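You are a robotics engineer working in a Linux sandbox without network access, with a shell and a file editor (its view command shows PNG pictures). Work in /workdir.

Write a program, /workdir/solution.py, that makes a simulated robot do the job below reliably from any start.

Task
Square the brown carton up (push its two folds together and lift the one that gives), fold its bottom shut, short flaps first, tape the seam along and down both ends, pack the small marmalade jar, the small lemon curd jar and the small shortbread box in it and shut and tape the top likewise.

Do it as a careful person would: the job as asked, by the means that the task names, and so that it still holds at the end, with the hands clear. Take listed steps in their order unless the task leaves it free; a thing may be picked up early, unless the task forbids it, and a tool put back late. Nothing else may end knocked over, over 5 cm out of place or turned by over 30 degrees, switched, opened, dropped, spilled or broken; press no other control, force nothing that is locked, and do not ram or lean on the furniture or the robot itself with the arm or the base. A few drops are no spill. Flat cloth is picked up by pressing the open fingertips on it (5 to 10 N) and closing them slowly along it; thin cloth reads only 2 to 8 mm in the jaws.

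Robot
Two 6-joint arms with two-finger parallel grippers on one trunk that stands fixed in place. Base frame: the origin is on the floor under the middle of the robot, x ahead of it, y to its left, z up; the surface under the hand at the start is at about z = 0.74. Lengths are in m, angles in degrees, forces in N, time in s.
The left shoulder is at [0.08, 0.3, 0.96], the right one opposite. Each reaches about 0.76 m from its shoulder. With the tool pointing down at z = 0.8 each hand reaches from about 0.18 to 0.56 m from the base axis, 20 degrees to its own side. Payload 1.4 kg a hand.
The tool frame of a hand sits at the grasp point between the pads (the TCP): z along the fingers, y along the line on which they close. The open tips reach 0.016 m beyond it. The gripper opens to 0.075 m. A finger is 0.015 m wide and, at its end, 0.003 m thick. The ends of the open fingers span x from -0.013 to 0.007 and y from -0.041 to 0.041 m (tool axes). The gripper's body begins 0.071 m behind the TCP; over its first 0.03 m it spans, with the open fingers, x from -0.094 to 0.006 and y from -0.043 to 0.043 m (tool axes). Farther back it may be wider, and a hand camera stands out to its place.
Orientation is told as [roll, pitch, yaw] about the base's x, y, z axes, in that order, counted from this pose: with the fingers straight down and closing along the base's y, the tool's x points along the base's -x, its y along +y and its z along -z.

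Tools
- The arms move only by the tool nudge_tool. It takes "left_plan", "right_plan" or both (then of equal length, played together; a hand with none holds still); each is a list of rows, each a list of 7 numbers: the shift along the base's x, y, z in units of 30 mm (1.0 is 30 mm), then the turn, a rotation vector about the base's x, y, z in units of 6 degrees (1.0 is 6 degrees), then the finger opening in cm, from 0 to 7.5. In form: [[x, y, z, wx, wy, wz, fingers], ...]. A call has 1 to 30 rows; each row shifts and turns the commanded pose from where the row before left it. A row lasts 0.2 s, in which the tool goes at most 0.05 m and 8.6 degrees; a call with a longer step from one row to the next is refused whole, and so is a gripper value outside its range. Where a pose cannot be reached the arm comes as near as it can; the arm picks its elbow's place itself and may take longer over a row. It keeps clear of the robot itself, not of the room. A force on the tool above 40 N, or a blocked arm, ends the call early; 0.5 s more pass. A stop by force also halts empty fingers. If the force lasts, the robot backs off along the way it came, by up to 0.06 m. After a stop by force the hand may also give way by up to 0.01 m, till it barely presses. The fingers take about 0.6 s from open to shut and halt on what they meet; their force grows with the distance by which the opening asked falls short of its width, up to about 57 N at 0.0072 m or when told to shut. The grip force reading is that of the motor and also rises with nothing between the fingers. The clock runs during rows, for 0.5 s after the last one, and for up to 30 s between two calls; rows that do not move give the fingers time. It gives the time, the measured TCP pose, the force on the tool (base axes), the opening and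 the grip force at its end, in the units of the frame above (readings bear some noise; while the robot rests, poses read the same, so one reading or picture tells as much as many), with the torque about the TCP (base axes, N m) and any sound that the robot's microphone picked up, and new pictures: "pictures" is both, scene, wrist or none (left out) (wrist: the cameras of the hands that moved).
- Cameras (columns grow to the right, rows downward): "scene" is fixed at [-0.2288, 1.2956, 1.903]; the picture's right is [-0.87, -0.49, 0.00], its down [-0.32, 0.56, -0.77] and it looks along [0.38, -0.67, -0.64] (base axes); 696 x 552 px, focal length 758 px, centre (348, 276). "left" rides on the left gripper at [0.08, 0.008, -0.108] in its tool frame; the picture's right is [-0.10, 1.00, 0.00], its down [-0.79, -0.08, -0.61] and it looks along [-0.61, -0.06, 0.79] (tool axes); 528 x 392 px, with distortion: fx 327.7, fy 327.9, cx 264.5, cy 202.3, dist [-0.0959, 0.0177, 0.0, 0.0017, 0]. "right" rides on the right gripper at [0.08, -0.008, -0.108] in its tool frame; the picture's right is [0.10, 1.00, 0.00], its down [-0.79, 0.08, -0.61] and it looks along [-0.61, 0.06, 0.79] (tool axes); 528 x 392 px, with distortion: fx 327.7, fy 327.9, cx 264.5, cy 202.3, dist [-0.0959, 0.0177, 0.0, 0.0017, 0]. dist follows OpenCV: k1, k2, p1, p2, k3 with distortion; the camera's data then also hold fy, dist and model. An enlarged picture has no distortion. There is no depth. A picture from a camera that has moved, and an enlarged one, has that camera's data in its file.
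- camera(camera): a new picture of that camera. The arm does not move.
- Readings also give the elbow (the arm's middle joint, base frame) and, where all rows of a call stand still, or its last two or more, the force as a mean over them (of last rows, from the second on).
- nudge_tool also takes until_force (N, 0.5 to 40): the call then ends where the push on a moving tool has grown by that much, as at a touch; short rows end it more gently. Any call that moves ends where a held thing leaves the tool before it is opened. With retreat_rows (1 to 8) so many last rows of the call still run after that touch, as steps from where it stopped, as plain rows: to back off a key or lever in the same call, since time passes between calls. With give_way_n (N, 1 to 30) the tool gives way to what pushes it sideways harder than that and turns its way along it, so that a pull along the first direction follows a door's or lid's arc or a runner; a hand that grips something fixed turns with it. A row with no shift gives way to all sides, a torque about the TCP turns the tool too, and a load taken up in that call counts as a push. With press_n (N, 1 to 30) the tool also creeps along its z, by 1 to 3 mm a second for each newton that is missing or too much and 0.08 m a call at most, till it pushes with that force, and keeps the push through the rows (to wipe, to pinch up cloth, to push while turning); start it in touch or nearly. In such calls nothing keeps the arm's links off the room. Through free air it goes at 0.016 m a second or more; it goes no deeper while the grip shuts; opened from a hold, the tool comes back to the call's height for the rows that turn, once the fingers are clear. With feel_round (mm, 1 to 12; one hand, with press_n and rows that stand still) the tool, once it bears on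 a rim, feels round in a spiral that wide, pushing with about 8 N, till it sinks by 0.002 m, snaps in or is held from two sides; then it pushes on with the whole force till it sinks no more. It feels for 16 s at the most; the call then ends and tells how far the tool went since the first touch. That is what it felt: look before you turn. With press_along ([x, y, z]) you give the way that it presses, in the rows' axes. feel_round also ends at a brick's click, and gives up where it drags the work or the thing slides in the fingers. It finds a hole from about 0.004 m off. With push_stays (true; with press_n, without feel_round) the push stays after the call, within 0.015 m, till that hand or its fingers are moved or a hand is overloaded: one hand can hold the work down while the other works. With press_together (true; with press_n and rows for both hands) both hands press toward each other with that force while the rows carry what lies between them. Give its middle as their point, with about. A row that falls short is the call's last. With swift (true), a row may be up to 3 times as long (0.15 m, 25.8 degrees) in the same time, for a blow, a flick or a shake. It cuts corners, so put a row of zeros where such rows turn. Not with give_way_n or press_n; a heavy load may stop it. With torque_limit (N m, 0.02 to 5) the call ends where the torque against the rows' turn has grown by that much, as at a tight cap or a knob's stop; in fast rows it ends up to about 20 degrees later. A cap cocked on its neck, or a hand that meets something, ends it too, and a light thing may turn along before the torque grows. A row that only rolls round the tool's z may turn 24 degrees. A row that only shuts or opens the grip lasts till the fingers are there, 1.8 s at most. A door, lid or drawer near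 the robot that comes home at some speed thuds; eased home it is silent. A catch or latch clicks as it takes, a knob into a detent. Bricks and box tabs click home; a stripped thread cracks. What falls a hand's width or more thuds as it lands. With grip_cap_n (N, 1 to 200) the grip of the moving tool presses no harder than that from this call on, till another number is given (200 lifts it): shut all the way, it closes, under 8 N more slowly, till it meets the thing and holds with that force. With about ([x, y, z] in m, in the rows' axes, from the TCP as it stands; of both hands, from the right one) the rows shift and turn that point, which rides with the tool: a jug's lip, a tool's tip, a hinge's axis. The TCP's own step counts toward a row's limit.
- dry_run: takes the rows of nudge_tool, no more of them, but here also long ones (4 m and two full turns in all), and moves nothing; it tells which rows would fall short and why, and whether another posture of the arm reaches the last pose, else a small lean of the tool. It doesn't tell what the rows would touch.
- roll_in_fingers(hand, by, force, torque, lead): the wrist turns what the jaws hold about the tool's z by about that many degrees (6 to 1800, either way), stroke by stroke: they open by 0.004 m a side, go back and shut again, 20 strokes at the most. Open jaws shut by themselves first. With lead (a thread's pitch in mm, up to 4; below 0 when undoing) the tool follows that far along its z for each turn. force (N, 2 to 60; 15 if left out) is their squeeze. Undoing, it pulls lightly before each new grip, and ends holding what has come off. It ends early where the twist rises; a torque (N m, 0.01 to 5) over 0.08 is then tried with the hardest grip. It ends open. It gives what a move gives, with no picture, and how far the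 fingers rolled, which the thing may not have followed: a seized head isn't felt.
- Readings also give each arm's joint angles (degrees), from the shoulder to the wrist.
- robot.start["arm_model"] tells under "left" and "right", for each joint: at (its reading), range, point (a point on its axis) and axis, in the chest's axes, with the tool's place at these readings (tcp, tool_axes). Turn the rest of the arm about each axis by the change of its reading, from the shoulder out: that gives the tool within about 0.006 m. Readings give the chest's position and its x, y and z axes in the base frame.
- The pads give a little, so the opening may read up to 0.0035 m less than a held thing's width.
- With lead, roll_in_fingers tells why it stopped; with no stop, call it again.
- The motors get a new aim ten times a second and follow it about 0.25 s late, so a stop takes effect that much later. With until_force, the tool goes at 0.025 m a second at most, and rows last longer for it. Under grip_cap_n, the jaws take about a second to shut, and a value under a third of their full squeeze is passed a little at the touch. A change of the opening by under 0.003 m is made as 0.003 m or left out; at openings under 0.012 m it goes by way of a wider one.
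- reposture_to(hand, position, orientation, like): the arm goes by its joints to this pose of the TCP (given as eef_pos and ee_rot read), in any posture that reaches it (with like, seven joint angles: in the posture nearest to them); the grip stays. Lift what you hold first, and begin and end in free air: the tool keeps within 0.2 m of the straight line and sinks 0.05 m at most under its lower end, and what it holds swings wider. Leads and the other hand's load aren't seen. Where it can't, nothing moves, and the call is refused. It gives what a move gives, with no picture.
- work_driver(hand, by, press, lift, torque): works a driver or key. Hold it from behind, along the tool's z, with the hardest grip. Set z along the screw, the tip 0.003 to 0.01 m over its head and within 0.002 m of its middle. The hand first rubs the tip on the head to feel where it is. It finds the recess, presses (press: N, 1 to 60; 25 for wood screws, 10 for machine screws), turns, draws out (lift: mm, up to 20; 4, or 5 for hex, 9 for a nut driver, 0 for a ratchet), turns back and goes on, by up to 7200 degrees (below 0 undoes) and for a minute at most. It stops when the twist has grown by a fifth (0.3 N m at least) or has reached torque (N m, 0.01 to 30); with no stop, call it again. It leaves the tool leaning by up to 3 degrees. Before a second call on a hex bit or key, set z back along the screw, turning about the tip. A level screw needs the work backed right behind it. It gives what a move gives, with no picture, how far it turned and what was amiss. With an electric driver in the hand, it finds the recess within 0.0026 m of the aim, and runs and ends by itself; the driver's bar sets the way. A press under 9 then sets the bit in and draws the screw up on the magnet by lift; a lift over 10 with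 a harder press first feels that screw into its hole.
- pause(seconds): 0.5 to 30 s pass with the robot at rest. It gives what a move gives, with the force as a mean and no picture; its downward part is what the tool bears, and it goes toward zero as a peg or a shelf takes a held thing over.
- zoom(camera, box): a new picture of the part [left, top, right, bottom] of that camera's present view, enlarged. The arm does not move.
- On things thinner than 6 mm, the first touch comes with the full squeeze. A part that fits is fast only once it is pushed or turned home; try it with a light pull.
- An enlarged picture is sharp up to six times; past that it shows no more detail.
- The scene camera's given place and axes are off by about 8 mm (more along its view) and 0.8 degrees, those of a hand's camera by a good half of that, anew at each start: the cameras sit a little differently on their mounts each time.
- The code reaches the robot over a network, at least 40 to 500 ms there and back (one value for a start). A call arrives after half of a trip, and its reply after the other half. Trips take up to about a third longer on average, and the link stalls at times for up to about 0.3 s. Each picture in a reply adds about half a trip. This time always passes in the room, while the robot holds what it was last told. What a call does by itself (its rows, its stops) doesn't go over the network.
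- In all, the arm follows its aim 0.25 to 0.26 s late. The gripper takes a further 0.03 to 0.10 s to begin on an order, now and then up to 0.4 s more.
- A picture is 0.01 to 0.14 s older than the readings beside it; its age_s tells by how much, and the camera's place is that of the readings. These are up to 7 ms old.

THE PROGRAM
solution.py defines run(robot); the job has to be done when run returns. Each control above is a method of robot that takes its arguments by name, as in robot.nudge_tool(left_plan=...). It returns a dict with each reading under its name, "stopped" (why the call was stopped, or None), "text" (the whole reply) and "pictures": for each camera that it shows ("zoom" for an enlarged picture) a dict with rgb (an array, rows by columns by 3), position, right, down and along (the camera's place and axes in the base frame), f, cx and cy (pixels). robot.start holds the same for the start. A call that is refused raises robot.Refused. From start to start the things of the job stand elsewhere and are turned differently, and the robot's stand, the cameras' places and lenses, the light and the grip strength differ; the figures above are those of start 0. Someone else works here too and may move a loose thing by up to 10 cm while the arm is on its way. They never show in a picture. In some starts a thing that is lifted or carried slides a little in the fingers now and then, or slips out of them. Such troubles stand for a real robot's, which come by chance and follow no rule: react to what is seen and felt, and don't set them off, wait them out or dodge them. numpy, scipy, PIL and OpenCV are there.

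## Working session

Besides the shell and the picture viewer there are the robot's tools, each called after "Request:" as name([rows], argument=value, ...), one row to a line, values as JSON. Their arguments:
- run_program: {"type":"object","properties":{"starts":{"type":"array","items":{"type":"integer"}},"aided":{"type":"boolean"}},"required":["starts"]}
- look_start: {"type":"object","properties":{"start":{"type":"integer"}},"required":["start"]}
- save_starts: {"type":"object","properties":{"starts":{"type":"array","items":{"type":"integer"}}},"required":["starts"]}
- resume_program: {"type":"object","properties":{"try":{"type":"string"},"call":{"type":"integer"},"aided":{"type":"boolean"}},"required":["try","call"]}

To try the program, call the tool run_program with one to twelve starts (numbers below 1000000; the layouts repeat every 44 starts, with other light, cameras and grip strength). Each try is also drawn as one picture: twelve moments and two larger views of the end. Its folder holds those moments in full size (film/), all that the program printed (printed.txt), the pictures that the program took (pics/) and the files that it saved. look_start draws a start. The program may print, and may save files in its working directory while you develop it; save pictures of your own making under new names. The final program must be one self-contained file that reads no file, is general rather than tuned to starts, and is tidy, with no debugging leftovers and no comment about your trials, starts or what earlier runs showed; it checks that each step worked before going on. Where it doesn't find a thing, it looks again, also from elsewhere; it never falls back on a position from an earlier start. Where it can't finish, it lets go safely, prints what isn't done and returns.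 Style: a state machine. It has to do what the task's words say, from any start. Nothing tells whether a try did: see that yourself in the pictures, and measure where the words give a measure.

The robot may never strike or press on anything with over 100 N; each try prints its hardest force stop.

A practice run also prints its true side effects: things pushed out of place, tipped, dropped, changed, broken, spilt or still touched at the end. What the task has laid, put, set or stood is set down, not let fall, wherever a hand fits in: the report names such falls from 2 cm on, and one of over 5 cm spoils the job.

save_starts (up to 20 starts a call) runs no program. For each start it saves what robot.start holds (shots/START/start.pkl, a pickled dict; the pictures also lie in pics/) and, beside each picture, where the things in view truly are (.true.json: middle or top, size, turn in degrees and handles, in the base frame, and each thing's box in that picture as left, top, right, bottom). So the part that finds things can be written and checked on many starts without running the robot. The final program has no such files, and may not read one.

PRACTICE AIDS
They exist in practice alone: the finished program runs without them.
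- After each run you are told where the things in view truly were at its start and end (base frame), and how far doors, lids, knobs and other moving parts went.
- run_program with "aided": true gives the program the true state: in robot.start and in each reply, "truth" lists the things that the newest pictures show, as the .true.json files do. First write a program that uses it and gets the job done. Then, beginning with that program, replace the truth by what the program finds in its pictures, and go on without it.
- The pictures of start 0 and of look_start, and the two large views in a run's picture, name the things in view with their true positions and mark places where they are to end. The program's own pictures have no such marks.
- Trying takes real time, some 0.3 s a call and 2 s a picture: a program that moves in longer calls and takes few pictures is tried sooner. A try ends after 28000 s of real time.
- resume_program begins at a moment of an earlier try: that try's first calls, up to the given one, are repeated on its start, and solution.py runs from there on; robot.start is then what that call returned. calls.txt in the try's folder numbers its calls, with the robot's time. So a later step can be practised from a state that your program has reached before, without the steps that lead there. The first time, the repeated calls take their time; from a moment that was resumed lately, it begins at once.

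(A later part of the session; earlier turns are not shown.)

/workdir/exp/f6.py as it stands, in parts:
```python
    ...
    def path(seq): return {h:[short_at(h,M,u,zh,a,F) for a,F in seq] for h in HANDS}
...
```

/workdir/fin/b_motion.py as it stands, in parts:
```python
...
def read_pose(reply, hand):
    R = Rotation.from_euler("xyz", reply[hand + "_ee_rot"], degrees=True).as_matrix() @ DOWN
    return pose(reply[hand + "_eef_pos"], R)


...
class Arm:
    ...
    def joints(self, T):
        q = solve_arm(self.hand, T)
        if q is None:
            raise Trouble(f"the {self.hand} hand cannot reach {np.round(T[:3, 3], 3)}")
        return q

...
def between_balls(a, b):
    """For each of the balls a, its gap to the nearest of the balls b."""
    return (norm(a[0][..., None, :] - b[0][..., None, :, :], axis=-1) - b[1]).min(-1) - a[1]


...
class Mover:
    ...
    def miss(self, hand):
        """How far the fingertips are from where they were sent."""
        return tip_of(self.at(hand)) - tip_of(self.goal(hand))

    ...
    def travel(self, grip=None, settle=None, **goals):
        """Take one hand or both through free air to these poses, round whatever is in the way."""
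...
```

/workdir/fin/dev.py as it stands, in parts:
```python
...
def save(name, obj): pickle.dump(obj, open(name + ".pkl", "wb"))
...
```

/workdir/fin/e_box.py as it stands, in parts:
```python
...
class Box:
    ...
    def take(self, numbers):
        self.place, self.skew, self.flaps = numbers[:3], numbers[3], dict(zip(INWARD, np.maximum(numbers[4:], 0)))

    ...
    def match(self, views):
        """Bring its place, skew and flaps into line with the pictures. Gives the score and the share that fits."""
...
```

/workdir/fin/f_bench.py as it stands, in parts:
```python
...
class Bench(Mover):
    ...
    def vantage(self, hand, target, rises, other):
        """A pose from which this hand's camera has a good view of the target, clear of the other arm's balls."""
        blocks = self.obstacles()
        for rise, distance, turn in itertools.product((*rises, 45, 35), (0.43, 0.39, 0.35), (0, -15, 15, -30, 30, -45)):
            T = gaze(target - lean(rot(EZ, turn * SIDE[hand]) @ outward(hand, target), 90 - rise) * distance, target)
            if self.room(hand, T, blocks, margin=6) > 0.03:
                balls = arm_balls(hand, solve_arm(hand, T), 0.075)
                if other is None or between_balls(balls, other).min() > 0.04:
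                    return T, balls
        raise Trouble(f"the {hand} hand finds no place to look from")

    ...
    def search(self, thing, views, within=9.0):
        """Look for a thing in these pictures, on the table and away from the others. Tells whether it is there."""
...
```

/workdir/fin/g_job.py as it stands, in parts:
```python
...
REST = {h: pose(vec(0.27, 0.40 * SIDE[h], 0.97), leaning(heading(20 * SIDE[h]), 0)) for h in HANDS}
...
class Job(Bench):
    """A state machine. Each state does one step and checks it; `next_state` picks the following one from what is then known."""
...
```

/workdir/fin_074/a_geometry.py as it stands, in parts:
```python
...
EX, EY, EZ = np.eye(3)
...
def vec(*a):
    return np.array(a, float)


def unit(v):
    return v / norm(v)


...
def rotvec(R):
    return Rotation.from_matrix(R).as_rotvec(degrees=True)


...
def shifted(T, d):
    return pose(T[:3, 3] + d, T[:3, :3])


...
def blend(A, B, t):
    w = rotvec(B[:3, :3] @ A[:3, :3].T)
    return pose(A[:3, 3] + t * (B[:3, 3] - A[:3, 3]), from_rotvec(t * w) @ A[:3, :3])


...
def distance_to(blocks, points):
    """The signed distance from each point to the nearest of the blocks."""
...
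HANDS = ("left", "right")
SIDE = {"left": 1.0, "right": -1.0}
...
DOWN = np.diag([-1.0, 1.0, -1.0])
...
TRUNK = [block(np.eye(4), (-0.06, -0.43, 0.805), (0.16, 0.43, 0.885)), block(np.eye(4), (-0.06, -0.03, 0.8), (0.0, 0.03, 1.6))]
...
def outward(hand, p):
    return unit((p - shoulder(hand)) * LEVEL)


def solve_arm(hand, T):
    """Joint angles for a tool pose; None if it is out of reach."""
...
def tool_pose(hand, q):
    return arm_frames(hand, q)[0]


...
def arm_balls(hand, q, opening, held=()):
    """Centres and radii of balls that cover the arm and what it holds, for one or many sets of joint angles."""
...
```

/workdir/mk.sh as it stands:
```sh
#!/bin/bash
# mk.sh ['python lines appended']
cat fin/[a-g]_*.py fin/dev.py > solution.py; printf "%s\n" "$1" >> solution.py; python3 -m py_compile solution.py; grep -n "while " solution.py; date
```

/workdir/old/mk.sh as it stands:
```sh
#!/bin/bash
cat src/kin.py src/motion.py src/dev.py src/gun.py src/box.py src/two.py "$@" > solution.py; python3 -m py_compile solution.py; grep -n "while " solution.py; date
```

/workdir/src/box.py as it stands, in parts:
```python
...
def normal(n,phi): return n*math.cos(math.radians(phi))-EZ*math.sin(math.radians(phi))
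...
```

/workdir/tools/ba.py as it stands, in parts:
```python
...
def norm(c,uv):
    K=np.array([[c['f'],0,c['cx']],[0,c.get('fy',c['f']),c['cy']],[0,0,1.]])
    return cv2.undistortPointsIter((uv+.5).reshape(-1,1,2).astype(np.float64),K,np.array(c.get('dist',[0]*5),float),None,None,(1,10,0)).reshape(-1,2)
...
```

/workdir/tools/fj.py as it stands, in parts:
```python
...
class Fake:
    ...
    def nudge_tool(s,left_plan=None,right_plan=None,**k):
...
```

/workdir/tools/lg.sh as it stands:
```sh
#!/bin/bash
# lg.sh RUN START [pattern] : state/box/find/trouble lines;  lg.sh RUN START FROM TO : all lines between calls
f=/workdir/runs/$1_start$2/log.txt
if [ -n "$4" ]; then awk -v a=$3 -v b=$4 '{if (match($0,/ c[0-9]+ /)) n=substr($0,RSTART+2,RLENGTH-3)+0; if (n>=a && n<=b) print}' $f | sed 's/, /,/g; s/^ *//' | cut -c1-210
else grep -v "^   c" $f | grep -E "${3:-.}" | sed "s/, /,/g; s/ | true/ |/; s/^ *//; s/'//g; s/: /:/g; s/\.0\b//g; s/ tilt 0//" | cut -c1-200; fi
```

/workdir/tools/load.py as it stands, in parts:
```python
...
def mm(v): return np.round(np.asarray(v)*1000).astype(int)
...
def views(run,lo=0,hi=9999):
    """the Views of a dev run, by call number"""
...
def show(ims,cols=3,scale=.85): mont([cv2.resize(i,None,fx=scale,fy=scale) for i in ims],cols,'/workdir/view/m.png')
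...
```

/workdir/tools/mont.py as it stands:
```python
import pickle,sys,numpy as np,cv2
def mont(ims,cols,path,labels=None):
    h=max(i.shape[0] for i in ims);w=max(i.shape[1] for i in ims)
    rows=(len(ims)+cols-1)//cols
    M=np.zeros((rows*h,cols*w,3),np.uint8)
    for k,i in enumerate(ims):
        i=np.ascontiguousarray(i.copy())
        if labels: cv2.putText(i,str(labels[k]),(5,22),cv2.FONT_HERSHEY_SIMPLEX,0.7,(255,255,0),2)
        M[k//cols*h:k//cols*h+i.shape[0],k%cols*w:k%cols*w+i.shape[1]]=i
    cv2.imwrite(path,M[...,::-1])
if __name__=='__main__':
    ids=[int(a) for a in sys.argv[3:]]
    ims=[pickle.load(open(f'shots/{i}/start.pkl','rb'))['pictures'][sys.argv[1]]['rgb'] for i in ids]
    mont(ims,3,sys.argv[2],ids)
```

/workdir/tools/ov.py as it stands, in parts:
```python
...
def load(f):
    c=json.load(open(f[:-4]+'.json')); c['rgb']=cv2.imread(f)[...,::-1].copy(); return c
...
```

```bash
cd /workdir && cat > /tmp/a2.py <<'E'
exec(open('/workdir/tools/load.py').read())
run,lo,hi=sys.argv[1],int(sys.argv[2]),int(sys.argv[3])
L=pickle.load(open(f'/workdir/runs/{run}/joints.pkl','rb'))
for e in L:
    if lo<=e['c']<=hi and (len(sys.argv)<5 or e['h'][0]==sys.argv[4]):
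        qt=solve_arm(e['h'],e['told']); qr=solve_arm(e['h'],e['read'])
        b=arm_balls(e['h'],qt,.06); d=distance_to(TRUNK,b[0])-b[1]
        print(e['c'],e['h'][0],e['who'][:22].ljust(22),'q',np.round(qr).astype(int),'told-read',np.round(qt-qr,1),mm(e['told'][:3,3]-e['read'][:3,3]),'trunk',round(d.min()*1000),d.argmin())
E
python3 /tmp/a2.py 077_start14 233 266 r; python3 /tmp/a2.py 077_start36 126 146 r; grep -n "TRUNK" fin/a_geometry.py; grep -n -A3 "^PALM_BALLS\|^FINGER_BALLS" fin/a_geometry.py
```

```text
233 r travel:549<stand_up:15 q [ 78  -2 156 -30 119 -52] told-read [ 0.6 -0.5  0.6 -2.3  1.6 -0.5] [1 1 7] trunk 2 11
234 r settle:560<travel:553  q [ 78  -2 158 -33 119 -51] told-read [ 0.7 -2.   0.8 -0.4  1.5  1.9] [-2 -2  7] trunk -2 10
235 r settle:560<travel:553  q [ 79  -3 156 -34 119 -50] told-read [ 0.1 -2.2 -1.7  0.1  1.4  1.3] [ 3  8 22] trunk 24 10
236 r stand_up:1545<<module> q [ 67   2 151 -34 110 -57] told-read [-0.5  0.  -1.9 -0.4 -0.9 -0.8] [ 6 10 13] trunk 50 13
237 r fingers:564<pinch:1565 q [ 67   2 149 -36 110 -59] told-read [-0.3 -0.1 -0.5  2.1 -1.1  1.9] [-2  0 -5] trunk 50 13
238 r stand_up:1552<<module> q [ 38  -8 112  35  71 -60] told-read [-0.   0.7 -2.7  4.2 -2.2 -0.7] [-7  2  5] trunk 164 57
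239 r stand_up:1553<<module> q [ 26  31  71  56  55 -66] told-read [-0.   1.8 -1.1  5.7  0.7 -0.5] [-15 -10 -15] trunk 144 57
240 r settle:560<stand_up:15 q [ 26  31  71  58  54 -65] told-read [1.2 2.4 2.2 3.5 3.6 1.9] [-23 -12 -36] trunk 143 57
241 r plant:1578<stand_up:15 q [ 26  30  74  56  55 -65] told-read [1.5 2.6 3.5 5.4 5.1 2.1] [-34 -20 -45] trunk 145 57
249 r unpinch:1571<fold_left q [ 26  29  75  57  60 -63] told-read [ 1.5  1.6  1.3  0.1 -2.2  0.3] [-16  13 -17] trunk 147 57
250 r fingers:564<unpinch:15 q [ 27  29  76  57  58 -63] told-read [ 0.3  1.   0.   0.1 -0.4  0.4] [-3  2 -8] trunk 147 57
251 r travel:549<look:1095   q [ 44 -12  90  81  95  -2] told-read [ 0.1 -0.1 -1.   3.  -0.7  2.7] [-11  -4   3] trunk 162 57
255 r travel:549<withdraw:19 q [-24   1 105  75  94  -7] told-read [-0.2  1.7 -1.1  0.4 -0.4 -0.4] [ 3 -1 -2] trunk 120 14
257 r travel:549<look:1095   q [44 -9 87 80 93  0] told-read [-0.2 -0.6 -2.9  3.3  1.6  1.2] [ -3 -10  14] trunk 163 57
260 r travel:549<hold_back_f q [ 19  22  78  61  57 -70] told-read [-0.3  0.7  0.5 -1.4 -0.7 -1. ] [ 5  1 -5] trunk 155 57
261 r hold_back_flap:1590<fo q [ 24  25  85  47  60 -64] told-read [ 0.1  1.3 -0.7 -0.6  1.3  1.6] [ 5 -1 -6] trunk 151 57
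262 r fingers:564<pinch:1565 q [ 24  25  86  46  60 -63] told-read [ 0.1  1.3 -0.8  0.1  1.2  1.1] [ 3 -1 -6] trunk 151 57
263 r hold_back_flap:1593<fo q [ 27  32  73  59  56 -66] told-read [ 0.2  2.  -2.   4.3  0.6 -0.6] [-9 -4 -9] trunk 142 57
264 r plant:1578<fold_left:1 q [ 27  31  76  57  56 -66] told-read [0.8 1.2 2.2 4.  1.1 2.9] [-28 -10 -23] trunk 144 57
126 r travel:549<stand_up:15 q [ 86   3 151 -26 128 -41] told-read [ 0.7  0.9  0.7 -2.5  1.9 -1.5] [ 0 -1  1] trunk -13 10
127 r settle:560<travel:553  q [ 87   3 151 -28 129 -42] told-read [ 0.6 -0.7  0.7 -1.1  1.5 -0.3] [-1 -2  4] trunk -9 6
128 r stand_up:1545<<module> q [ 76   4 148 -30 120 -48] told-read [-0.4  1.1 -1.1 -2.2 -1.2 -1.4] [ 4 11  5] trunk 22 11
129 r fingers:564<pinch:1565 q [ 76   4 147 -33 121 -51] told-read [-0.3  0.9  0.1  0.4 -2.2  1.1] [ -3   2 -10] trunk 22 11
130 r stand_up:1552<<module> q [ 38  -9 115  33  67 -60] told-read [-0.3  1.  -1.4  2.6 -2.8 -1.8] [-6  3 -1] trunk 164 57
131 r stand_up:1553<<module> q [ 25  30  76  54  50 -67] told-read [-0.1  2.  -1.1  3.9  0.3 -1. ] [ -8  -6 -14] trunk 145 57
132 r settle:560<stand_up:15 q [ 25  30  76  55  50 -67] told-read [-0.1  2.9  1.2  3.1  3.2  1.7] [-13 -16 -35] trunk 144 57
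133 r plant:1578<stand_up:15 q [ 26  28  79  52  51 -66] told-read [1.1 2.8 2.8 5.2 4.9 2. ] [-30 -20 -45] trunk 146 57
141 r unpinch:1571<fold_left q [ 26  27  79  53  56 -65] told-read [ 1.1  2.   0.6 -0.5 -2.4 -0.3] [ -9  13 -15] trunk 149 57
142 r fingers:564<unpinch:15 q [ 26  27  79  53  54 -65] told-read [ 0.3  1.5  0.5 -0.3 -1.  -0.4] [ -3   4 -12] trunk 149 57
143 r travel:549<look:1095   q [ 44 -11  90  79  90  -4] told-read [ 0.4 -0.6  0.5  2.  -1.2  2. ] [-13  -3  -2] trunk 162 57
146 r travel:549<withdraw:19 q [-24   1 106  73  90  -8] told-read [-0.3  1.   0.7 -0.8 -0.9 -0.9] [ 1  0 -7] trunk 117 14
152:TRUNK = [block(np.eye(4), (-0.06, -0.43, 0.805), (0.16, 0.43, 0.885)), block(np.eye(4), (-0.06, -0.03, 0.8), (0.0, 0.03, 1.6))]
155:FINGER_BALLS = np.array([(x, y, z, r) for z, y, r, xs in (
156-    (0.010, 0.002, 0.007, (0.0,)), (-0.002, 0.003, 0.008, (0.0, -0.013)), (-0.018, 0.004, 0.009, (-0.001, -0.016, -0.030)),
157-    (-0.036, 0.008, 0.011, (-0.003, -0.022, -0.040, -0.055)), (-0.054, 0.011, 0.013, (-0.006, -0.030, -0.060, -0.085))) for x in xs])
158:PALM_BALLS = np.array([(x, y, -0.073, 0.017) for x in (-0.010, -0.045, -0.080) for y in (-0.030, 0.0, 0.030)]
159-                      + [(-0.044, 0, z, 0.034) for z in (-0.100, -0.125, -0.150, -0.175)]
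160-                      + [(x, 0, -0.125, 0.014) for x in (0.0, 0.025, 0.050)] + [(0.085, 0, -0.123, 0.026)])
161-
```

```bash
cd /workdir && tools/lg.sh 077 14 286 318 | cut -c1-170 | grep -v "^c.*look\|withdraw"; echo; tools/lg.sh 077 14 339 352 | cut -c1-170; echo;  tools/lg.sh 077 14 376 389 | cut -c1-170
```

```text
BOX c286 exp[373,4][-87,5,90,6,0,8] est[373,6][-88,5,88,7,2,8]  sc[0.94] 4s | true M[362,6,856] yaw -87.0 tilt 90 wall 87.1 {'l': 108.0,'r': 0.1,'f': -1.4,'b': 1.9}
== c286 t408 real596 fold_right
c287 t412 travel:549<fold_right:1649 L[-3,5,-5] a3 f[1,1,3] w50 
c288 t413 settle:560<travel:553 L[-5,-2,-1] a2 f[-8,-5,-2] w50 
c289 t414 settle:560<travel:553 L[-2,-1,-1] a1 f[-8,-2,-1] w50 
c290 t415 fold_right:1650<<module>:74 L[-6,-1,-6] a2 f[9,4,-2] w50 
c291 t416 fingers:564<pinch:1565 L[-1,-2,-4] a1 f[7,2,0] w3 
c292 t417 fold_right:1655<<module>:74 L[-1,-1,-5] a1 f[8,2,4] w3 
BOX c293 exp[373,0][-88,5,88,7,2,0] est[376,17][-91,5,88,5,3,3]  sc[0.96] 1s | true M[364,8,856] yaw -88.0 tilt 90 wall 87.1 {'l': 107.2,'r': 0.1,'f': -1.4,'b': -0.2}
c294 t420 travel:549<fold_right:1661 R[-1,-3,4] a1 f[-1,1,5] w0 
c295 t421 settle:560<travel:553 R[0,-3,-5] a1 f[0,-1,4] w0 
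c296 t422 settle:560<travel:553 R[6,2,5] a1 f[2,0,-4] w0 
c297 t424 fold_right:1662<<module>:74 R[2,-4,-4] a2 f[-5,-5,1] w0 
c298 t426 fold_right:1663<<module>:74 L[-2,2,-6] a1 f[0,1,9] w3 
c299 t428 fold_right:1664<<module>:74 R[3,0,5] a0 f[3,4,3] w0 
c300 t430 fold_right:1667<<module>:74 L[-5,-2,-7] a2 f[4,-2,3] w3 
BOX c302 exp[371,-50][-70,5,88,88,3,40] est[371,-44][-65,3,94,112,3,48]  sc[0.94] 4s | true M[353,-48,856] yaw -72.0 tilt 90 wall 89.2 {'l': 94.1,'r': 86.7,'f': -1.4,'b':
== c302 t432 real632 fold_long
c303 t436 travel:549<fold_long:1676 R[1,0,-1] a1 f[0,1,4] w0 
c304 t439 fold_long:1684<<module>:74 L[-1,5,-8] a2 f[2,-2,2] w3 R[3,-2,-3] a1 f[1,-1,12] w0 
c305 t440 fold_long:1688<<module>:74 L[-1,3,-7] a1 f[1,-4,0] w3 
c306 t441 unpinch:1571<fold_long:1689 L[-2,3,-6] a2 f[0,-5,-1] w3 
c307 t442 fingers:564<unpinch:1572 L[-3,3,-7] a2 f[-1,-2,-5] w30 
c308 t444 fold_long:1690<<module>:74 L[4,1,3] a2 f[4,-4,-1] w30 
c309 t446 travel:549<fold_long:1692 L[-7,0,-10] a2 f[-5,3,-4] w46 
c310 t447 fold_long:1693<<module>:74 L[-6,3,-4] a2 f[1,4,3] w46 
c311 t448 settle:560<fold_long:1694 L[-1,1,-2] a1 f[-6,4,-2] w46 
c312 t451 fold_long:1699<<module>:74 L[-10,19,-24] a6 f[7,-2,11] w45 R[-2,-6,-17] a3 f[2,-1,5] w0 
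!! TROUBLE fold_long the back flap does not go down ['fold_long:1701']
c314 t459 rise:1910<let_go:1891 L[5,5,-4] a3 f[0,0,-5] w46 
== c315 t464 real672 take_stock

c339 t501 travel:549<fold_long:1676 R[-2,-5,-3] a2 f[0,2,5] w0 
c340 t501 settle:560<travel:553 R[1,0,-2] a1 f[-7,-1,-3] w0 
c341 t504 fold_long:1684<<module>:74 L[-6,-1,-3] a1 f[2,-3,4] w3 R[5,3,-3] a1 f[0,2,14] w0 
c342 t505 fold_long:1688<<module>:74 L[-4,-3,-1] a1 f[1,-4,-7] w3 
c343 t506 unpinch:1571<fold_long:1689 L[-4,-3,-1] a1 f[2,-2,-5] w3 
c344 t508 fingers:564<unpinch:1572 L[-4,-3,-1] a1 f[-1,-2,-4] w30 
c345 t509 fold_long:1690<<module>:74 L[3,0,5] a2 f[5,-4,-1] w30 
c346 t511 travel:549<fold_long:1692 L[-3,-2,0] a1 f[-6,4,-4] w46 
c347 t512 fold_long:1693<<module>:74 L[-1,2,-2] a1 f[1,2,4] w46 
c348 t515 fold_long:1699<<module>:74 L[6,11,-9] a3 f[4,-1,14] w46 R[1,-4,-20] a2 f[3,2,5] w0 
c349 t517 fold_long:1702<<module>:74 R[2,2,-4] a1 f[0,2,-5] w0 
c350 t519 fold_long:1703<<module>:74 L[-5,18,-23] a5 f[-4,4,4] w46 
c351 t522 travel:549<look:1095 R[2,2,3] a0 f[2,-3,-6] w74 
BOX c352 exp[373,-51][-70,1,39,91,90,90] est[343,-49][-57,1,25,0,74,31]  sc[0.97] 6s | true M[320,-73,859] yaw -68.0 tilt 90 wall 88.3 {'l': 147.0,'r': 86.0,'f': 52.6,'b'
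!! TROUBLE fold_long the long flaps are not both down ['fold_long:1707']

c376 t568 travel:549<fold_long:1676 R[-1,0,1] a1 f[0,1,4] w0 
c377 t570 fold_long:1684<<module>:74 L[-2,3,-1] a0 f[3,-2,6] w3 R[1,0,-3] a1 f[0,1,12] w0 
c378 t572 fold_long:1688<<module>:74 L[4,2,2] a2 f[-2,1,-3] w3 
c379 t572 unpinch:1571<fold_long:1689 L[4,2,3] a1 f[-2,1,-6] w3 
c380 t574 fingers:564<unpinch:1572 L[2,2,1] a0 f[0,-1,-5] w30 
c381 t575 fold_long:1690<<module>:74 L[3,1,2] a2 f[4,-4,-1] w30 
c382 t577 travel:549<fold_long:1692 L[4,-1,6] a2 f[-6,4,-3] w46 
c383 t578 fold_long:1693<<module>:74 L[-4,5,-4] a1 f[1,2,2] w46 
c384 t578 settle:560<fold_long:1694 L[0,0,0] a0 f[-6,4,-2] w46 
c385 t582 fold_long:1699<<module>:74 L[10,10,-3] a5 f[6,-3,12] w46 R[5,4,-2] a3 f[4,1,10] w0 
c386 t584 fold_long:1702<<module>:74 R[0,2,-1] a1 f[-1,2,-5] w0 
c387 t586 fold_long:1703<<module>:74 L[14,9,-4] a3 f[-1,3,10] w46 
c388 t588 travel:549<look:1095 R[2,3,1] a2 f[1,-2,-4] w75 
BOX c389 exp[378,-35][-71,0,42,92,90,90] est[375,-35][-72,0,42,92,93,92]  sc[0.95] 5s | true M[364,-42,856] yaw -70.0 tilt 90 wall 87.4 {'l': 93.9,'r': 90.0,'f': 90.3,'b'
== c389 t588 real870 take_gun
```

```bash
cd /workdir && tools/lg.sh 077 14 593 620 | cut -c1-170 ; echo; tools/lg.sh 077 14 276 286 | cut -c1-170; echo; tools/lg.sh 077 36 136 142 | cut -c1-170; tools/lg.sh 077 36 157 164 | cut -c1-170;  tools/lg.sh 077 36 184 190 | cut -c1-170
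```

```text
BOX c593 exp[378,5][-82,-5,0,0,0,3] est[377,0][-82,0,0,6,0,5]  sc[0.8] 5s | true M[368,-2,789] yaw 99.0 tilt 89 wall 87.2 {'l': 0.0,'r': -1.4,'f': 1.0,'b': -1.0}
== c593 t946 real1390 fold_left
c594 t950 travel:549<hold_back_flap:1589 R[-5,-5,1] a2 f[-11,-2,-3] w60 
c595 t950 settle:560<travel:553 R[3,2,3] a1 f[-11,-2,-2] w60 
c596 t951 settle:560<travel:553 R[0,0,1] a0 f[9,2,2] w60 
c597 t952 hold_back_flap:1590<fold_left:1604 R[-3,-1,0] a1 f[2,-1,4] w60 
c598 t954 fingers:564<pinch:1565 R[-1,0,-1] a1 f[3,0,4] w3 
c599 t955 hold_back_flap:1593<fold_left:1604 R[3,0,-1] a2 f[-8,-3,2] w3 
c600 t956 lean_out:1583<fold_left:1608 R[4,1,-2] a1 f[-13,-2,0] w3 
BOX c601 exp[370,0][-85,0,0,6,0,0] est[378,2][-84,2,3,6,4,0]  sc[0.82] 1s | true M[370,-1,789] yaw 96.0 tilt 91 wall 87.2 {'l': 0.0,'r': -1.4,'f': 1.0,'b': -3.3}
c602 t959 travel:549<fold_left:1616 L[1,5,-2] a0 f[0,-1,4] w0 
c603 t960 settle:560<travel:553 L[2,0,0] a1 f[6,1,0] w0 
c604 t964 fold_left:1618<<module>:74 L[0,4,7] a1 f[-7,4,7] w0 
c605 t966 fold_left:1619<<module>:74 L[-1,-2,-1] a1 f[5,-3,-2] w0 
c606 t967 unpinch:1571<fold_left:1621 R[4,-1,-1] a1 f[-12,-4,-3] w3 
c607 t968 fingers:564<unpinch:1572 R[3,1,0] a1 f[-11,-2,-2] w60 
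c608 t973 travel:549<look:1095 L[-2,4,-5] a1 f[1,2,-4] w75 R[1,-1,1] a0 f[5,2,5] w75 
BOX c610 exp[378,1][-84,0,53,6,4,0] est[378,-3][-85,-1,42,6,0,4]  sc[0.84] 6s | true M[368,-2,789] yaw 96.0 tilt 89 wall 87.2 {'l': 0.0,'r': 46.7,'f': 1.0,'b': -1.3}
== c610 t973 real1432 crease_left
c611 t976 travel:549<crease_left:1631 L[2,-1,1] a1 f[-8,4,-3] w42 
c612 t976 settle:560<travel:553 L[2,-1,3] a1 f[1,0,2] w42 
c613 t977 settle:560<travel:553 L[1,-1,1] a0 f[-1,-1,4] w42 
c614 t980 crease_left:1632<<module>:74 L[2,-7,27] a1 f[4,-4,22] w42 
c615 t982 crease_left:1633<<module>:74 L[2,-3,39] a1 f[1,-2,26] w13 
c616 t985 crease_left:1634<<module>:74 L[-2,1,-7] a1 f[0,-2,-5] w60 
c617 t987 travel:549<look:1095 R[-2,0,-1] a1 f[4,2,3] w75 L[-2,-1,1] a1 f[4,-2,4] w75 
BOX c619 exp[378,-3][-85,-1,90,6,0,4] est[380,-3][-85,-1,58,7,0,4]  sc[0.85] 5s | true M[369,-4,788] yaw 96.0 tilt 89 wall 87.2 {'l': 0.0,'r': 59.7,'f': 1.0,'b': -1.3}
!! TROUBLE crease_left the left flap springs back ['crease_left:1638']
== end 1449

c276 t395 travel:549<crease_left:1631 L[3,1,4] a1 f[0,-2,4] w48 
c277 t396 settle:560<travel:553 L[-2,8,-7] a3 f[6,-6,3] w48 
c278 t396 settle:560<travel:553 L[5,-3,3] a1 f[1,0,-3] w48 
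c279 t399 crease_left:1632<<module>:74 L[-1,-3,5] a1 f[0,-2,7] w42 
c281 t402 crease_left:1633<<module>:74 R[-10,-4,-6] a3 f[0,0,-5] w75 
c282 t403 crease_left:1633<<module>:74 L[0,-2,3] a3 f[4,-4,5] w11 
c282 t403 crease_left:1633<<module>:74 L[0,-2,3] a3 f[4,-4,5] w11 
c283 t405 crease_left:1634<<module>:74 L[-7,3,-6] a4 f[-1,-1,-4] w60 
c284 t408 travel:549<look:1095 L[0,0,-3] a2 f[4,-1,6] w75 R[2,4,7] a2 f[-4,-4,-6] w75 
BOX c286 exp[373,4][-87,5,90,6,0,8] est[373,6][-88,5,88,7,2,8]  sc[0.94] 4s | true M[362,6,856] yaw -87.0 tilt 90 wall 87.1 {'l': 108.0,'r': 0.1,'f': -1.4,'b': 1.9}
== c286 t408 real596 fold_right

c136 t218 travel:549<fold_left:1616 L[-4,-2,1] a1 f[0,-1,4] w0 
c137 t219 settle:560<travel:553 L[1,-2,1] a1 f[-7,0,-1] w0 
c138 t220 settle:560<travel:553 L[1,1,-3] a1 f[-8,-1,-4] w0 
c139 t224 fold_left:1618<<module>:74 L[57,36,48] a15 f[-6,16,15] w0 
c140 t226 fold_left:1619<<module>:74 L[0,-3,-2] a1 f[6,-3,1] w0 
c141 t227 unpinch:1571<fold_left:1621 R[14,-10,15] a5 f[-1,-4,6] w2 
c142 t229 fingers:564<unpinch:1572 R[8,-1,13] a4 f[-2,-1,2] w60 
c157 t255 travel:549<fold_left:1616 L[-5,0,-1] a1 f[-1,0,4] w0 
c158 t256 settle:560<travel:553 L[1,0,1] a1 f[-1,3,4] w0 
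c159 t259 fold_left:1618<<module>:74 L[14,4,26] a5 f[-8,8,11] w0 
c160 t262 fold_left:1619<<module>:74 L[-8,-6,-6] a2 f[4,-3,-1] w0 
c161 t263 unpinch:1571<fold_left:1621 R[-8,14,5] a3 f[-2,1,0] w3 
c162 t264 fingers:564<unpinch:1572 R[-7,12,5] a3 f[2,2,2] w60 
c163 t271 travel:549<look:1095 R[-1,-1,1] a1 f[5,1,6] w75 
c164 t273 travel:549<look:1095 L[1,-3,2] a1 f[1,2,-5] w74 
c184 t303 travel:549<fold_left:1616 L[-6,-2,-2] a2 f[-1,-2,3] w0 
c185 t304 settle:560<travel:553 L[1,-1,2] a1 f[-2,0,4] w0 
c186 t305 settle:560<travel:553 L[2,1,1] a1 f[-7,0,-3] w0 
c187 t309 fold_left:1618<<module>:74 L[-2,4,-5] a2 f[-8,4,1] w0 
c188 t311 fold_left:1619<<module>:74 L[2,1,0] a0 f[7,-3,2] w0 
c189 t312 unpinch:1571<fold_left:1621 R[3,5,1] a1 f[10,2,4] w3 
c190 t314 fingers:564<unpinch:1572 R[0,5,-1] a1 f[7,2,3] w60 
```

```bash
cd /workdir && cat > /tmp/a3.py <<'E'
exec(open('/workdir/tools/load.py').read())
V=views('077_start14',590,620); print(list(V))
show([v.rgb for v in V.values()][-6:],3,.85)
E
python3 /tmp/a3.py; tools/lg.sh 077 14 583 592 | cut -c1-150; sed -n '/^def packing_way/,/^$/p' fin/*.py | head -30
```

```text
[592, 593, 601, 609, 610, 618, 619]
c583 t932 travel:549<pack:1840 L[0,-5,-3] a1 f[-9,7,-7] w43 
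c584 t933 settle:560<travel:553 L[6,0,-3] a1 f[5,-5,1] w43 
c585 t934 settle:560<travel:553 L[4,-1,-4] a0 f[10,-6,2] w43 
c586 t938 pack:1842<<module>:74 L[-3,3,0] a1 f[1,0,2] w43 
c587 t939 pack:1844<<module>:74 L[-3,1,1] a0 f[1,1,1] w43 
c588 t939 release:1232<pack:1848 L[-4,3,-4] a1 f[1,1,5] w43 
c589 t941 fingers:564<release:1233 L[-4,3,-4] a1 f[-1,1,4] w61 
c590 t944 pack:1851<<module>:74 L[3,7,2] a0 f[-10,6,-7] w75 
c591 t946 travel:549<look:1095 L[0,-2,0] a1 f[4,-1,5] w75 R[5,4,1] a2 f[5,3,5] w75 
def packing_way(thing, packed_jars):
    """The poses of a thing, about the carton's foot, from above it to its place inside. The left third stays free for the left flap."""
    if thing.period > 90:
        stations = ((0.025, 0, 0.186, 0), (0.025, 0, 0.12, 0), (0.025, 0.005, 0.03, 0), (0.035, 0.034, 0.013, 10))
        return [pose(vec(*p), rot(EX, roll)) for *p, roll in stations]
    way_in, end = -0.045, (0.066, 0.012)[packed_jars]
    stations = ((way_in, -0.015, 0.186, 0), (way_in, -0.015, 0.11, 0), (way_in, -0.04, 0.085, 0), (way_in, -0.04, 0.022, 0),
                (end, -0.04, 0.02, -12), (end, -0.04, 0.013, -12))
    return [pose(vec(*p), rot(EY, roll) @ rot(EZ, -90)) for *p, roll in stations]
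```

View /workdir/view/m.png

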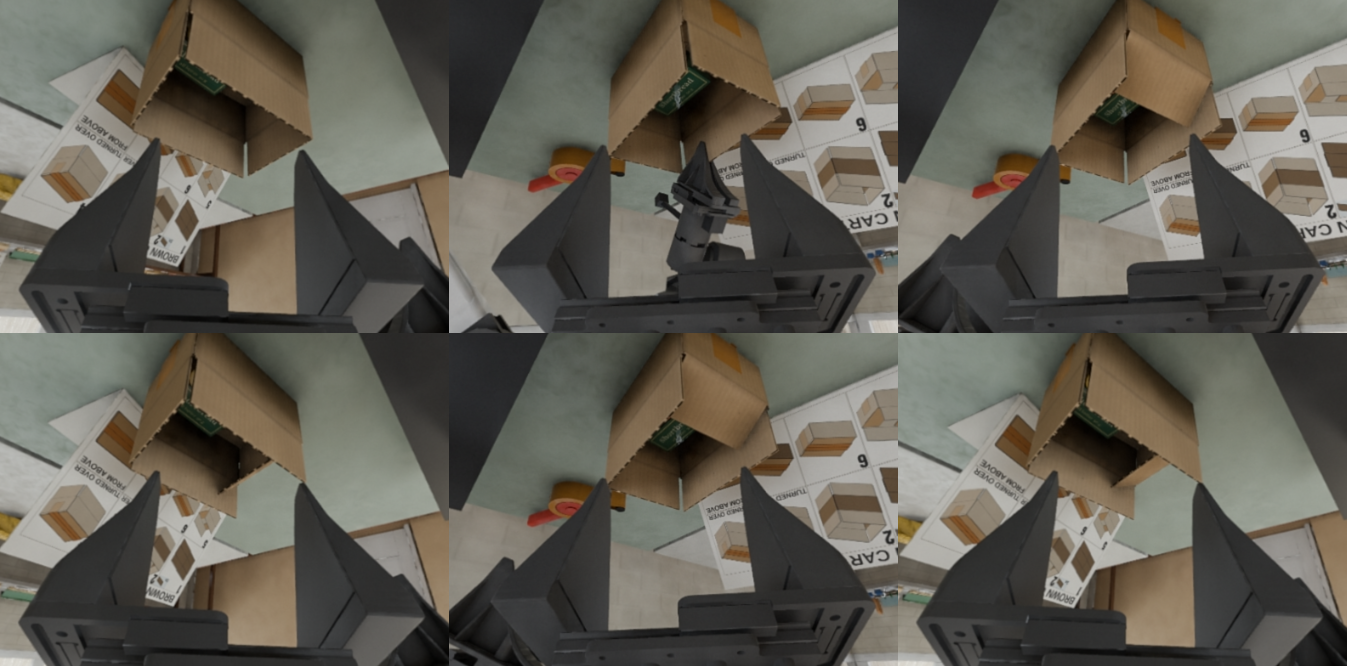

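```bash
cd /workdir && ls -t exp | head -5; cat exp/k1.py | head -50; ls runs/076*/; head -c 1200 runs/076*/printed.txt
```

```text
l1.py
k1.py
j1.py
v1.py
p2.py
def run(robot):
    J = Job(robot); J.spot = 0.6
    J.travel(**REST)
    def probe(name, hand, T, grip):
        P = [shifted(T, EX * d) for d in np.arange(0.10, -0.121, -0.01)]
        A = J.arms[hand].told; rows = []
        for B in [shifted(P[0], EZ * 0.1)] + P:
            rows.append([float(x) for x in (*((B[:3, 3] - A[:3, 3]) / 0.03), *(rotvec(B[:3, :3] @ A[:3, :3].T) / 6), grip)]); A = B
        r = robot.dry_run(**{hand + "_plan": rows})
        log(name, "model", [round(1000 * J.room(hand, B, [], grip / 100, -99)) for B in P]); log("   ", r["text"][:900].replace(chr(10), " | "))
    b = Box((*apply(on_table(0.355, 0, -90), (-0.057, -0.0455, 0))[:2], -90), TALL, True, 10); f = b.back_frame()
    T = f @ shifted(pinching(0.045, 0.045, 42, -22), -0.003 * EY)
    probe("stand", "right", shifted(T, f[:3, :3] @ vec(0.01, -0.005, 0.048)), 6)
    probe("roll", "right", on_table(0.385, 0, -92) @ on_end_corner("right", 90), 6)
    probe("rolloff", "right", on_table(0.385, 0, -92) @ on_end_corner("right", 90, 0.025, 0.05), 6)
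    probe("steer", "left", shifted(round_corner("left", 137, 9.6, LOW - 0.038, 0.016), vec(0.345, 0, TABLE)), 6)
    probe("steer", "left", shifted(round_corner("left", 137, -9.6, LOW - 0.038, 0.016), vec(0.345, 0, TABLE)), 6)
calls.txt
film
film.png
log.txt
pics
printed.txt
solution.py
```

```bash
cd /workdir && head -c 1500 runs/076*/log.txt; cat > /tmp/a4.py <<'E'
exec(open('/workdir/tools/load.py').read())
pairs=[];singles=[]
for run in glob.glob('/workdir/runs/07[47]_start*'):
    if not os.path.exists(run+'/joints.pkl'): continue
    L=pickle.load(open(run+'/joints.pkl','rb')); cur={}
    for e in L:
        q=solve_arm(e['h'],e['told'])
        if q is None: continue
        cur[e['h']]=q
        b=arm_balls(e['h'],q,.04); d=(distance_to(TRUNK,b[0])-b[1]).min()
        if d<.05 or q[2]>128: singles.append((e['h'],q,e['who']))
        if len(cur)==2:
            g=between_balls(arm_balls('left',cur['left'],.04),arm_balls('right',cur['right'],.04)).min()
            if g<.07: pairs.append((cur['left'],cur['right'],g,e['who'],run[-8:]))
print(len(pairs),len(singles))
import collections
D=collections.defaultdict(list)
for l,r,g,w,run in pairs: D[re.sub(r':\d+','',w)].append(round(g*1000))
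for k,v in D.items(): print(k,sorted(v)[:8],len(v))
print(collections.Counter(re.sub(r':\d+','',w) for _,_,w in singles).most_common(14))
pickle.dump(([(l,r) for l,r,*_ in pairs],[(h,q) for h,q,_ in singles]),open('/workdir/exp/samples.pkl','wb'))
E
python3 /tmp/a4.py
```

```text
stand model [33, 27, 18, 10, 3, -6, -7, -13, -13, -14, -21, -21, -27, -27, -28, -28, -28, -30, -32, -32, -32, -32, -32]
    right hand would fall short: row 10, 11, 12, 13, 14, 15, 16, 17, 18, 19, 20, 21, 22, 23, 24 (row 10: the arm would meet the robot's body; short by 0.006 m and 0.0 degrees; no clear posture reaches the last pose from here)
roll model [129, 132, 135, 138, 141, 144, 146, 148, 150, 145, 136, 127, 118, 110, 101, 93, 85, 77, 70, 64, 58, 53, 49]
    every row is in reach
rolloff model [134, 138, 141, 144, 146, 149, 151, 153, 155, 157, 158, 155, 148, 140, 134, 127, 121, 116, 111, 106, 102, 99, 97]
    every row is in reach
steer model [98, 88, 78, 68, 58, 48, 38, 28, 18, 8, -2, -12, -22, -32, -42, -52, -62, -65, -65, -65, -65, -65, -65]
    left hand would fall short: row 14, 15, 16, 17, 18, 19, 20, 21, 22, 23, 24 (row 14: the arm would meet the robot's body; short by 0.011 m and 0.0 degrees; no clear posture reaches the last pose from here)
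steer model [127, 117, 107, 97, 87, 77, 67, 57, 47, 37, 27, 17, 7, -3, -13, -23, -33, -43, -53, -63, -65, -65, -65]
    left hand would fall short: row 17, 18, 19, 20, 21, 22, 23, 24 (row 17: the arm would meet the robot's body; short by 0.013 m and 0.0 degrees; no clear posture reaches the last pose from here)
214 918
travel<look [19, 19, 21, 23, 26, 27, 31, 37] 28
travel<drag_flat [39, 40, 45, 53, 53, 57, 57, 62] 12
drag_flat<<module> [-55, -51, -21, -9, -7, 36, 43, 45] 38
fold_left<<module> [16, 22, 26, 27, 28, 30, 33, 33] 18
tape<<module> [-21, -12, -9, -8, -7, -7, -6, -6] 59
rise<put_by [37, 54] 2
steer<<module> [33, 37, 44, 45, 45, 48, 52, 54] 13
settle<travel [30, 42, 43, 43, 44, 46, 46, 47] 15
fold_right<<module> [39] 1
fingers<pinch [39, 39] 2
roll_over<<module> [40, 40, 41, 45, 46] 5
stand_up<<module> [30, 33, 36, 37, 38] 5
travel<pack [25, 37, 39, 40, 42, 56, 61, 62] 9
pack<<module> [24, 35, 35, 35, 41] 5
settle<fold_long [66, 69] 2
[('tape<<module>', 169), ('steer<<module>', 125), ('settle<travel', 85), ('fold_long<<module>', 75), ('travel<survey_views', 38), ('fold_right<<module>', 38), ('lift<lift', 27), ('settle<tape', 26), ('travel<steer', 24), ('travel<take_gun', 23), ('settle<lift', 20), ('fingers<pinch', 18), ('fingers<release', 17), ('travel<fold_right', 15)]
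```

```bash
cd /workdir && cat > exp/l2.py <<'E'
def run(robot):
    J = Job(robot)
    def txt(r): return " | ".join(l for l in r["text"].split("\n") if not re.match(r"(left_|right_|chest|clock|left joints|right joints)", l))[:400]
    def rows(A, P, grip):
        out = []
        for B in P:
            out.append([float(x) for x in (*((B[:3, 3] - A[:3, 3]) / 0.03), *(rotvec(B[:3, :3] @ A[:3, :3].T) / 6), grip)]); A = B
        return out
    J.travel(**REST)
    pairs, singles = pickle.load(open("/workdir/exp/samples.pkl", "rb")); dice = np.random.default_rng(1); out = []
    for k in range(260):
        qs = dict(zip(HANDS, pairs[dice.integers(len(pairs))])); grip = float(dice.choice([0, 4.5, 7.5]))
        d = unit(EY + dice.normal(0, .5, 3))
        T = {h: tool_pose(h, qs[h] + dice.normal(0, 1, 6) * vec(2, 2, 2, 8, 8, 10)) for h in HANDS}
        P = {h: [shifted(T[h], d * SIDE[h] * s) for s in (0.12, *np.arange(0.06, -0.06, -0.005))] for h in HANDS}
        try: r = robot.dry_run(**{h + "_plan": rows(J.arms[h].told, P[h], grip) for h in HANDS})
        except robot.Refused as e: continue
        out.append((P, grip, r["text"]))
    for k in range(300):
        h, q = singles[dice.integers(len(singles))]; grip = float(dice.choice([0, 4.5, 7.5]))
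        if k % 4 == 0: q = vec(dice.uniform(-40, 50), dice.uniform(-35, 0), dice.uniform(100, 125), 80, 90, 0) * vec(1, 1, 1, 1, 1, 1)
        T = tool_pose(h, q + dice.normal(0, 1, 6) * vec(2, 2, 2, 8, 8, 10))
        d = unit(EX + dice.normal(0, .3, 3)) if k % 4 else outward(h, T[:3, 3])
        P = {h: [shifted(T, d * s) for s in np.arange(0.07, -0.16, -0.01)]}
        try: r = robot.dry_run(**{h + "_plan": rows(J.arms[h].told, P[h], grip)})
        except robot.Refused as e: continue
        out.append((P, grip, r["text"]))
    save("dry", out)
    arm = J.arms["left"]
    for mode in ("reverse", "reposture"):
        J.travel(left=tool_pose("left", vec(-25, -25, 118, 80, 90, 0)))
        A = arm.told; rA = read_pose(J.last, "left"); t0 = J.last["clock"]; d = -outward("left", A[:3, 3])
        P = [shifted(A, d * s) for s in (.03, .06, .09, .12, .15, .12, .09, .06, .03, 0)]
        r = J.take(robot.nudge_tool(left_plan=rows(A, P, 7.5)))
        print(mode, "dt", r["clock"] - t0, "went", mm((read_pose(r, "left")[:3, 3] - rA[:3, 3]) @ d), txt(r))
        m = re.search(r"row (\d+).*short by ([\d.]+) m", r["text"])
        r = J.take(robot.nudge_tool(left_plan=rows(A, [A, A], 7.5))); print("zero", mm((read_pose(r, "left")[:3, 3] - rA[:3, 3])), txt(r))
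        if mode == "reverse":
            B = shifted(P[int(m[1]) - 1], -d * float(m[2]))
            r = J.take(robot.nudge_tool(left_plan=rows(B, [blend(B, A, t) for t in np.arange(1, 7) / 6], 7.5)))
        else:
            t0 = r["clock"]
            r = J.take(robot.reposture_to(hand="left", position=[float(x) for x in A[:3, 3]], orientation=[float(x) for x in Rotation.from_matrix(A[:3, :3] @ DOWN.T).as_euler("xyz", degrees=True)], like=r["left_joint angles"]))
            print("dt", r["clock"] - t0)
        print("back", mm((read_pose(r, "left")[:3, 3] - rA[:3, 3])), "vs told", mm((read_pose(r, "left")[:3, 3] - A[:3, 3])), "before", mm(rA[:3, 3] - A[:3, 3]), txt(r))
        J.travel(**REST); print("rest", mm(J.miss("left")))
E
./mk.sh "$(cat exp/l2.py)"
```

```text
872:    It is TALL while it stands on its unfolded top flaps and LOW once its bottom is shut. Lying, it has its back wall uppermost.
1728:        """Lay a strip up the right end and along the seam while the left hand holds the carton, and cut it beyond the left end."""
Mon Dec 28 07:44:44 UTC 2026
```

Request:
run_program(starts=[29])

```text
start 29: the program ran to its end; ended at 76 s after 571 calls; force stops 0; side effects: none; picture: runs/079_start29/film.png
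truly, at the start (base frame, m): brown carton middle [0.406, -0.091, 0.742], turned -14.0 degrees; small marmalade jar middle [0.455, 0.123, 0.771], turned -119.0 degrees; brown carton inside top [0.396, -0.129, 0.813], turned -14.0 degrees; small lemon curd jar middle [0.59, 0.207, 0.771], turned -41.0 degrees; small shortbread box middle [0.445, -0.327, 0.76], turned 15.0 degrees; brown carton left bottom flap middle [0.358, -0.159, 0.748], turned to 0.0 degrees (shut 90.0, open 0.0); brown carton front bottom flap middle [0.386, -0.17, 0.742], turned to 0.0 degrees (shut 90.0, open 0.0); brown carton left wall middle [0.377, -0.084, 0.748], turned to 2.0 degrees (shut 90.0, open 0.0); brown carton back bottom flap middle [0.522, -0.204, 0.751], turned to 0.0 degrees (shut 90.0, open 0.0); brown carton left top flap middle [0.396, -0.008, 0.748], turned to 0.0 degrees (shut 90.0, open 0.0); brown carton back wall middle [0.542, -0.125, 0.751], turned to 178.0 degrees (shut 90.0, open 0.0); brown carton front top flap middle [0.426, -0.012, 0.742], turned to 0.0 degrees (shut 90.0, open 0.0); brown carton back top flap middle [0.562, -0.046, 0.751], turned to 0.0 degrees (shut 90.0, open 0.0); brown carton right top flap middle [0.59, -0.057, 0.744], turned to -0.0 degrees (shut 90.0, open 0.0); red tape gun middle [0.537, -0.508, 0.769], turned 13.0 degrees
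truly, at the end (base frame, m): brown carton middle [0.406, -0.091, 0.742], turned -14.0 degrees; small marmalade jar middle [0.455, 0.123, 0.771], turned -119.0 degrees; brown carton inside top [0.396, -0.129, 0.813], turned -14.0 degrees; small lemon curd jar middle [0.59, 0.207, 0.771], turned -41.0 degrees; small shortbread box middle [0.445, -0.327, 0.76], turned 15.0 degrees; brown carton left bottom flap middle [0.358, -0.159, 0.748], turned to 0.0 degrees (shut 90.0, open 0.0); brown carton front bottom flap middle [0.386, -0.17, 0.742], turned to 0.0 degrees (shut 90.0, open 0.0); red tape gun middle [0.537, -0.508, 0.769], turned 13.0 degrees; brown carton back bottom flap middle [0.522, -0.204, 0.751], turned to 0.0 degrees (shut 90.0, open 0.0); brown carton left wall middle [0.377, -0.084, 0.748], turned to 2.0 degrees (shut 90.0, open 0.0); brown carton right bottom flap middle [0.552, -0.208, 0.744], turned to -0.0 degrees (shut 90.0, open 0.0); brown carton back wall middle [0.542, -0.125, 0.751], turned to 178.0 degrees (shut 90.0, open 0.0)
truly, parts that move: brown carton left bottom flap turns from 90 (shut) to 0 (open) degrees: 0 at the start, 0 to 0 on the way, 0 at the end; brown carton front bottom flap turns from 90 (shut) to 0 (open) degrees: 0 at the start, 0 to 0 on the way, 0 at the end; brown carton left wall turns from 90 (shut) to 0 (open) degrees: 2 at the start, 2 to 2 on the way, 2 at the end; brown carton back bottom flap turns from 90 (shut) to 0 (open) degrees: 0 at the start, 0 to 0 on the way, 0 at the end; brown carton left top flap turns from 90 (shut) to 0 (open) degrees: 0 at the start, 0 to 0 on the way, 0 at the end; brown carton back wall turns from 90 (shut) to 0 (open) degrees: 178 at the start, 178 to 178 on the way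, 178 at the end; brown carton front top flap turns from 90 (shut) to 0 (open) degrees: 0 at the start, 0 to 0 on the way, 0 at the end; brown carton back top flap turns from 90 (shut) to 0 (open) degrees: 0 at the start, 0 to 0 on the way, 0 at the end
reverse dt 1.0 went 53 left hand out of reach, approached as far as the arm can: row 2 (row 2: joint 4 at its end (1 is at the shoulder); short by 0.008 m and 0.0 degrees)
zero [-48, -25, 0] 
back [-20, -8, -7] vs told [-9, -7, -4] before [11, 1, 3] 
rest [-5, 2, -4]
reposture dt 1.0 went 52 left hand out of reach, approached as far as the arm can: row 2 (row 2: joint 4 at its end (1 is at the shoulder); short by 0.006 m and 0.0 degrees)
zero [-47, -25, -2] 
dt 1.0
back [-18, -9, -8] vs told [-9, -7, -5] before [8, 2, 3] 
rest [-2, 1, -4]
```

```bash
cd /workdir && cat > /tmp/a5.py <<'E'
exec(open('/workdir/tools/load.py').read())
D=pickle.load(open('/workdir/runs/079_start29/dry.pkl','rb'))
import collections
why=collections.Counter(); AA=[];BB=[];OKA=[];OKB=[]
for P,grip,text in D:
    ms=list(re.finditer(r"(left|right) hand would fall short: [^(]*\(row (\d+): ([^;]*); short by ([\d.]+)",text))
    n=len(next(iter(P.values())))
    k=min([int(m[2]) for m in ms]+[n+1]); m=next((m for m in ms if int(m[2])==k),None)
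    w=m[3] if m else 'ok'; why[(len(P),re.sub(r'\d','#',w)[:40],k==1)]+=1
    if k<=2: continue
    Q={h:[solve_arm(h,T) for T in P[h][:min(k,n)]] for h in P}
    if any(q is None for h in P for q in Q[h]): continue
    if len(P)==2:
        OKA+=[(Q['left'][i],Q['right'][i],grip) for i in range(max(0,k-4),k-1)]
        if 'other arm' in w: AA.append((Q['left'][k-1],Q['right'][k-1],grip))
    for h in P: OKB+=[(h,q,grip) for q in Q[h][max(0,k-4):k-1]]
    if 'body' in w: BB.append((m[1],Q[m[1]][k-1],grip))
for k,v in why.most_common(): print(v,k)
pickle.dump((AA,OKA,BB,OKB),open('/tmp/dry.pkl','wb'))
nm=lambda i:'fing' if i<28 else 'palm' if i<37 else 'body' if i<41 else 'brk' if i<44 else 'cam' if i==44 else ['m1','m2','knuck','mid'][i-45] if i<49 else 'fore' if i<55 else 'upper'
G=collections.defaultdict(list)
for l,r,g in AA:
    a,b=arm_balls('left',l,g/100),arm_balls('right',r,g/100); d=norm(a[0][:,None]-b[0],axis=-1)-a[1][:,None]-b[1]; i,j=np.unravel_index(d.argmin(),d.shape)
    G[tuple(sorted((nm(i),nm(j))))].append(round(d.min()*1000))
for k,v in G.items(): print(k,sorted(v))
G=collections.defaultdict(list)
for h,q,g in BB:
    a=arm_balls(h,q,g/100); d=distance_to(TRUNK,a[0])-a[1]; G[nm(d.argmin())].append((round(d.min()*1000),*np.round(q[:3]).astype(int).tolist()))
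for k,v in G.items(): print(k,len(v),[x[0] for x in sorted(v)][::max(1,len(v)//20)],sorted(v)[-8:])
print(len(a[1]))
E
python3 /tmp/a5.py
```

```text
166 (2, 'ok', False)
124 (1, 'ok', False)
82 (1, 'joint # at its end (# is at the shoulder', False)
82 (1, "the arm would meet the robot's body", False)
37 (2, 'the arm would meet the other arm', False)
27 (2, 'joint # at its end (# is at the shoulder', True)
19 (2, "the arm would meet the robot's body", True)
11 (1, 'joint # at its end (# is at the shoulder', True)
6 (2, 'joint # at its end (# is at the shoulder', False)
4 (2, "the arm would meet the robot's body", False)
1 (2, 'the arm would meet the other arm', True)
1 (1, 'joint #, # at its end (# is at the shoul', False)
('knuck', 'm2') [-22, -22, -18]
('fing', 'm2') [-32, -19, -18, -15, -14, -13, -7, -5, -4, -4, -4, -2, 6, 6, 9, 11, 19, 22]
('m2', 'palm') [-15, -14, -12, 13]
('fing', 'knuck') [-5, 25]
('body', 'fing') [-12]
('m2', 'm2') [-28]
('m1', 'palm') [-13]
('fore', 'palm') [6]
('body', 'm2') [-19]
('fing', 'm1') [-16]
('brk', 'fing') [-18]
('knuck', 'palm') [15]
('palm', 'palm') [-27]
('fing', 'palm') [-11]
cam 30 [-41, -33, -33, -31, -29, -28, -28, -25, -25, -24, -24, -21, -20, -19, -18, -17, -17, -16, -16, -14, -12, -9, -5, -4, -4, 2, 3, 5, 5, 76] [(-5, 42, 12, 154), (-4, 41, 20, 142), (-4, 69, -60, 167), (2, 44, -41, 163), (3, 37, 0, 142), (5, -19, -1, 150), (5, 12, 10, 153), (76, 33, -51, 146)]
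fing 38 [-19, -17, -16, -8, -5, -5, -4, -1, -1, -1, 0, 0, 1, 1, 1, 3, 4, 7, 11, 12, 20, 21, 22, 22, 27, 36, 40, 41, 42, 42, 46, 51, 53, 54, 58, 64, 65, 78] [(46, 5, -20, 133), (51, 17, -30, 133), (53, 43, -55, 152), (54, -25, -14, 131), (58, 38, -41, 135), (64, 2, -44, 134), (65, 12, -20, 129), (78, -8, -53, 132)]
palm 14 [-18, -10, -5, -4, 3, 5, 7, 7, 8, 10, 13, 14, 15, 15] [(7, -38, -1, 158), (7, 59, 10, 144), (8, -29, -6, 149), (10, -34, -24, 166), (13, -23, 13, 164), (14, -17, -1, 152), (15, -21, -6, 156), (15, 52, 5, 149)]
knuck 1 [3] [(3, 28, 29, 170)]
m2 1 [-45] [(-45, 101, 5, 151)]
58
```

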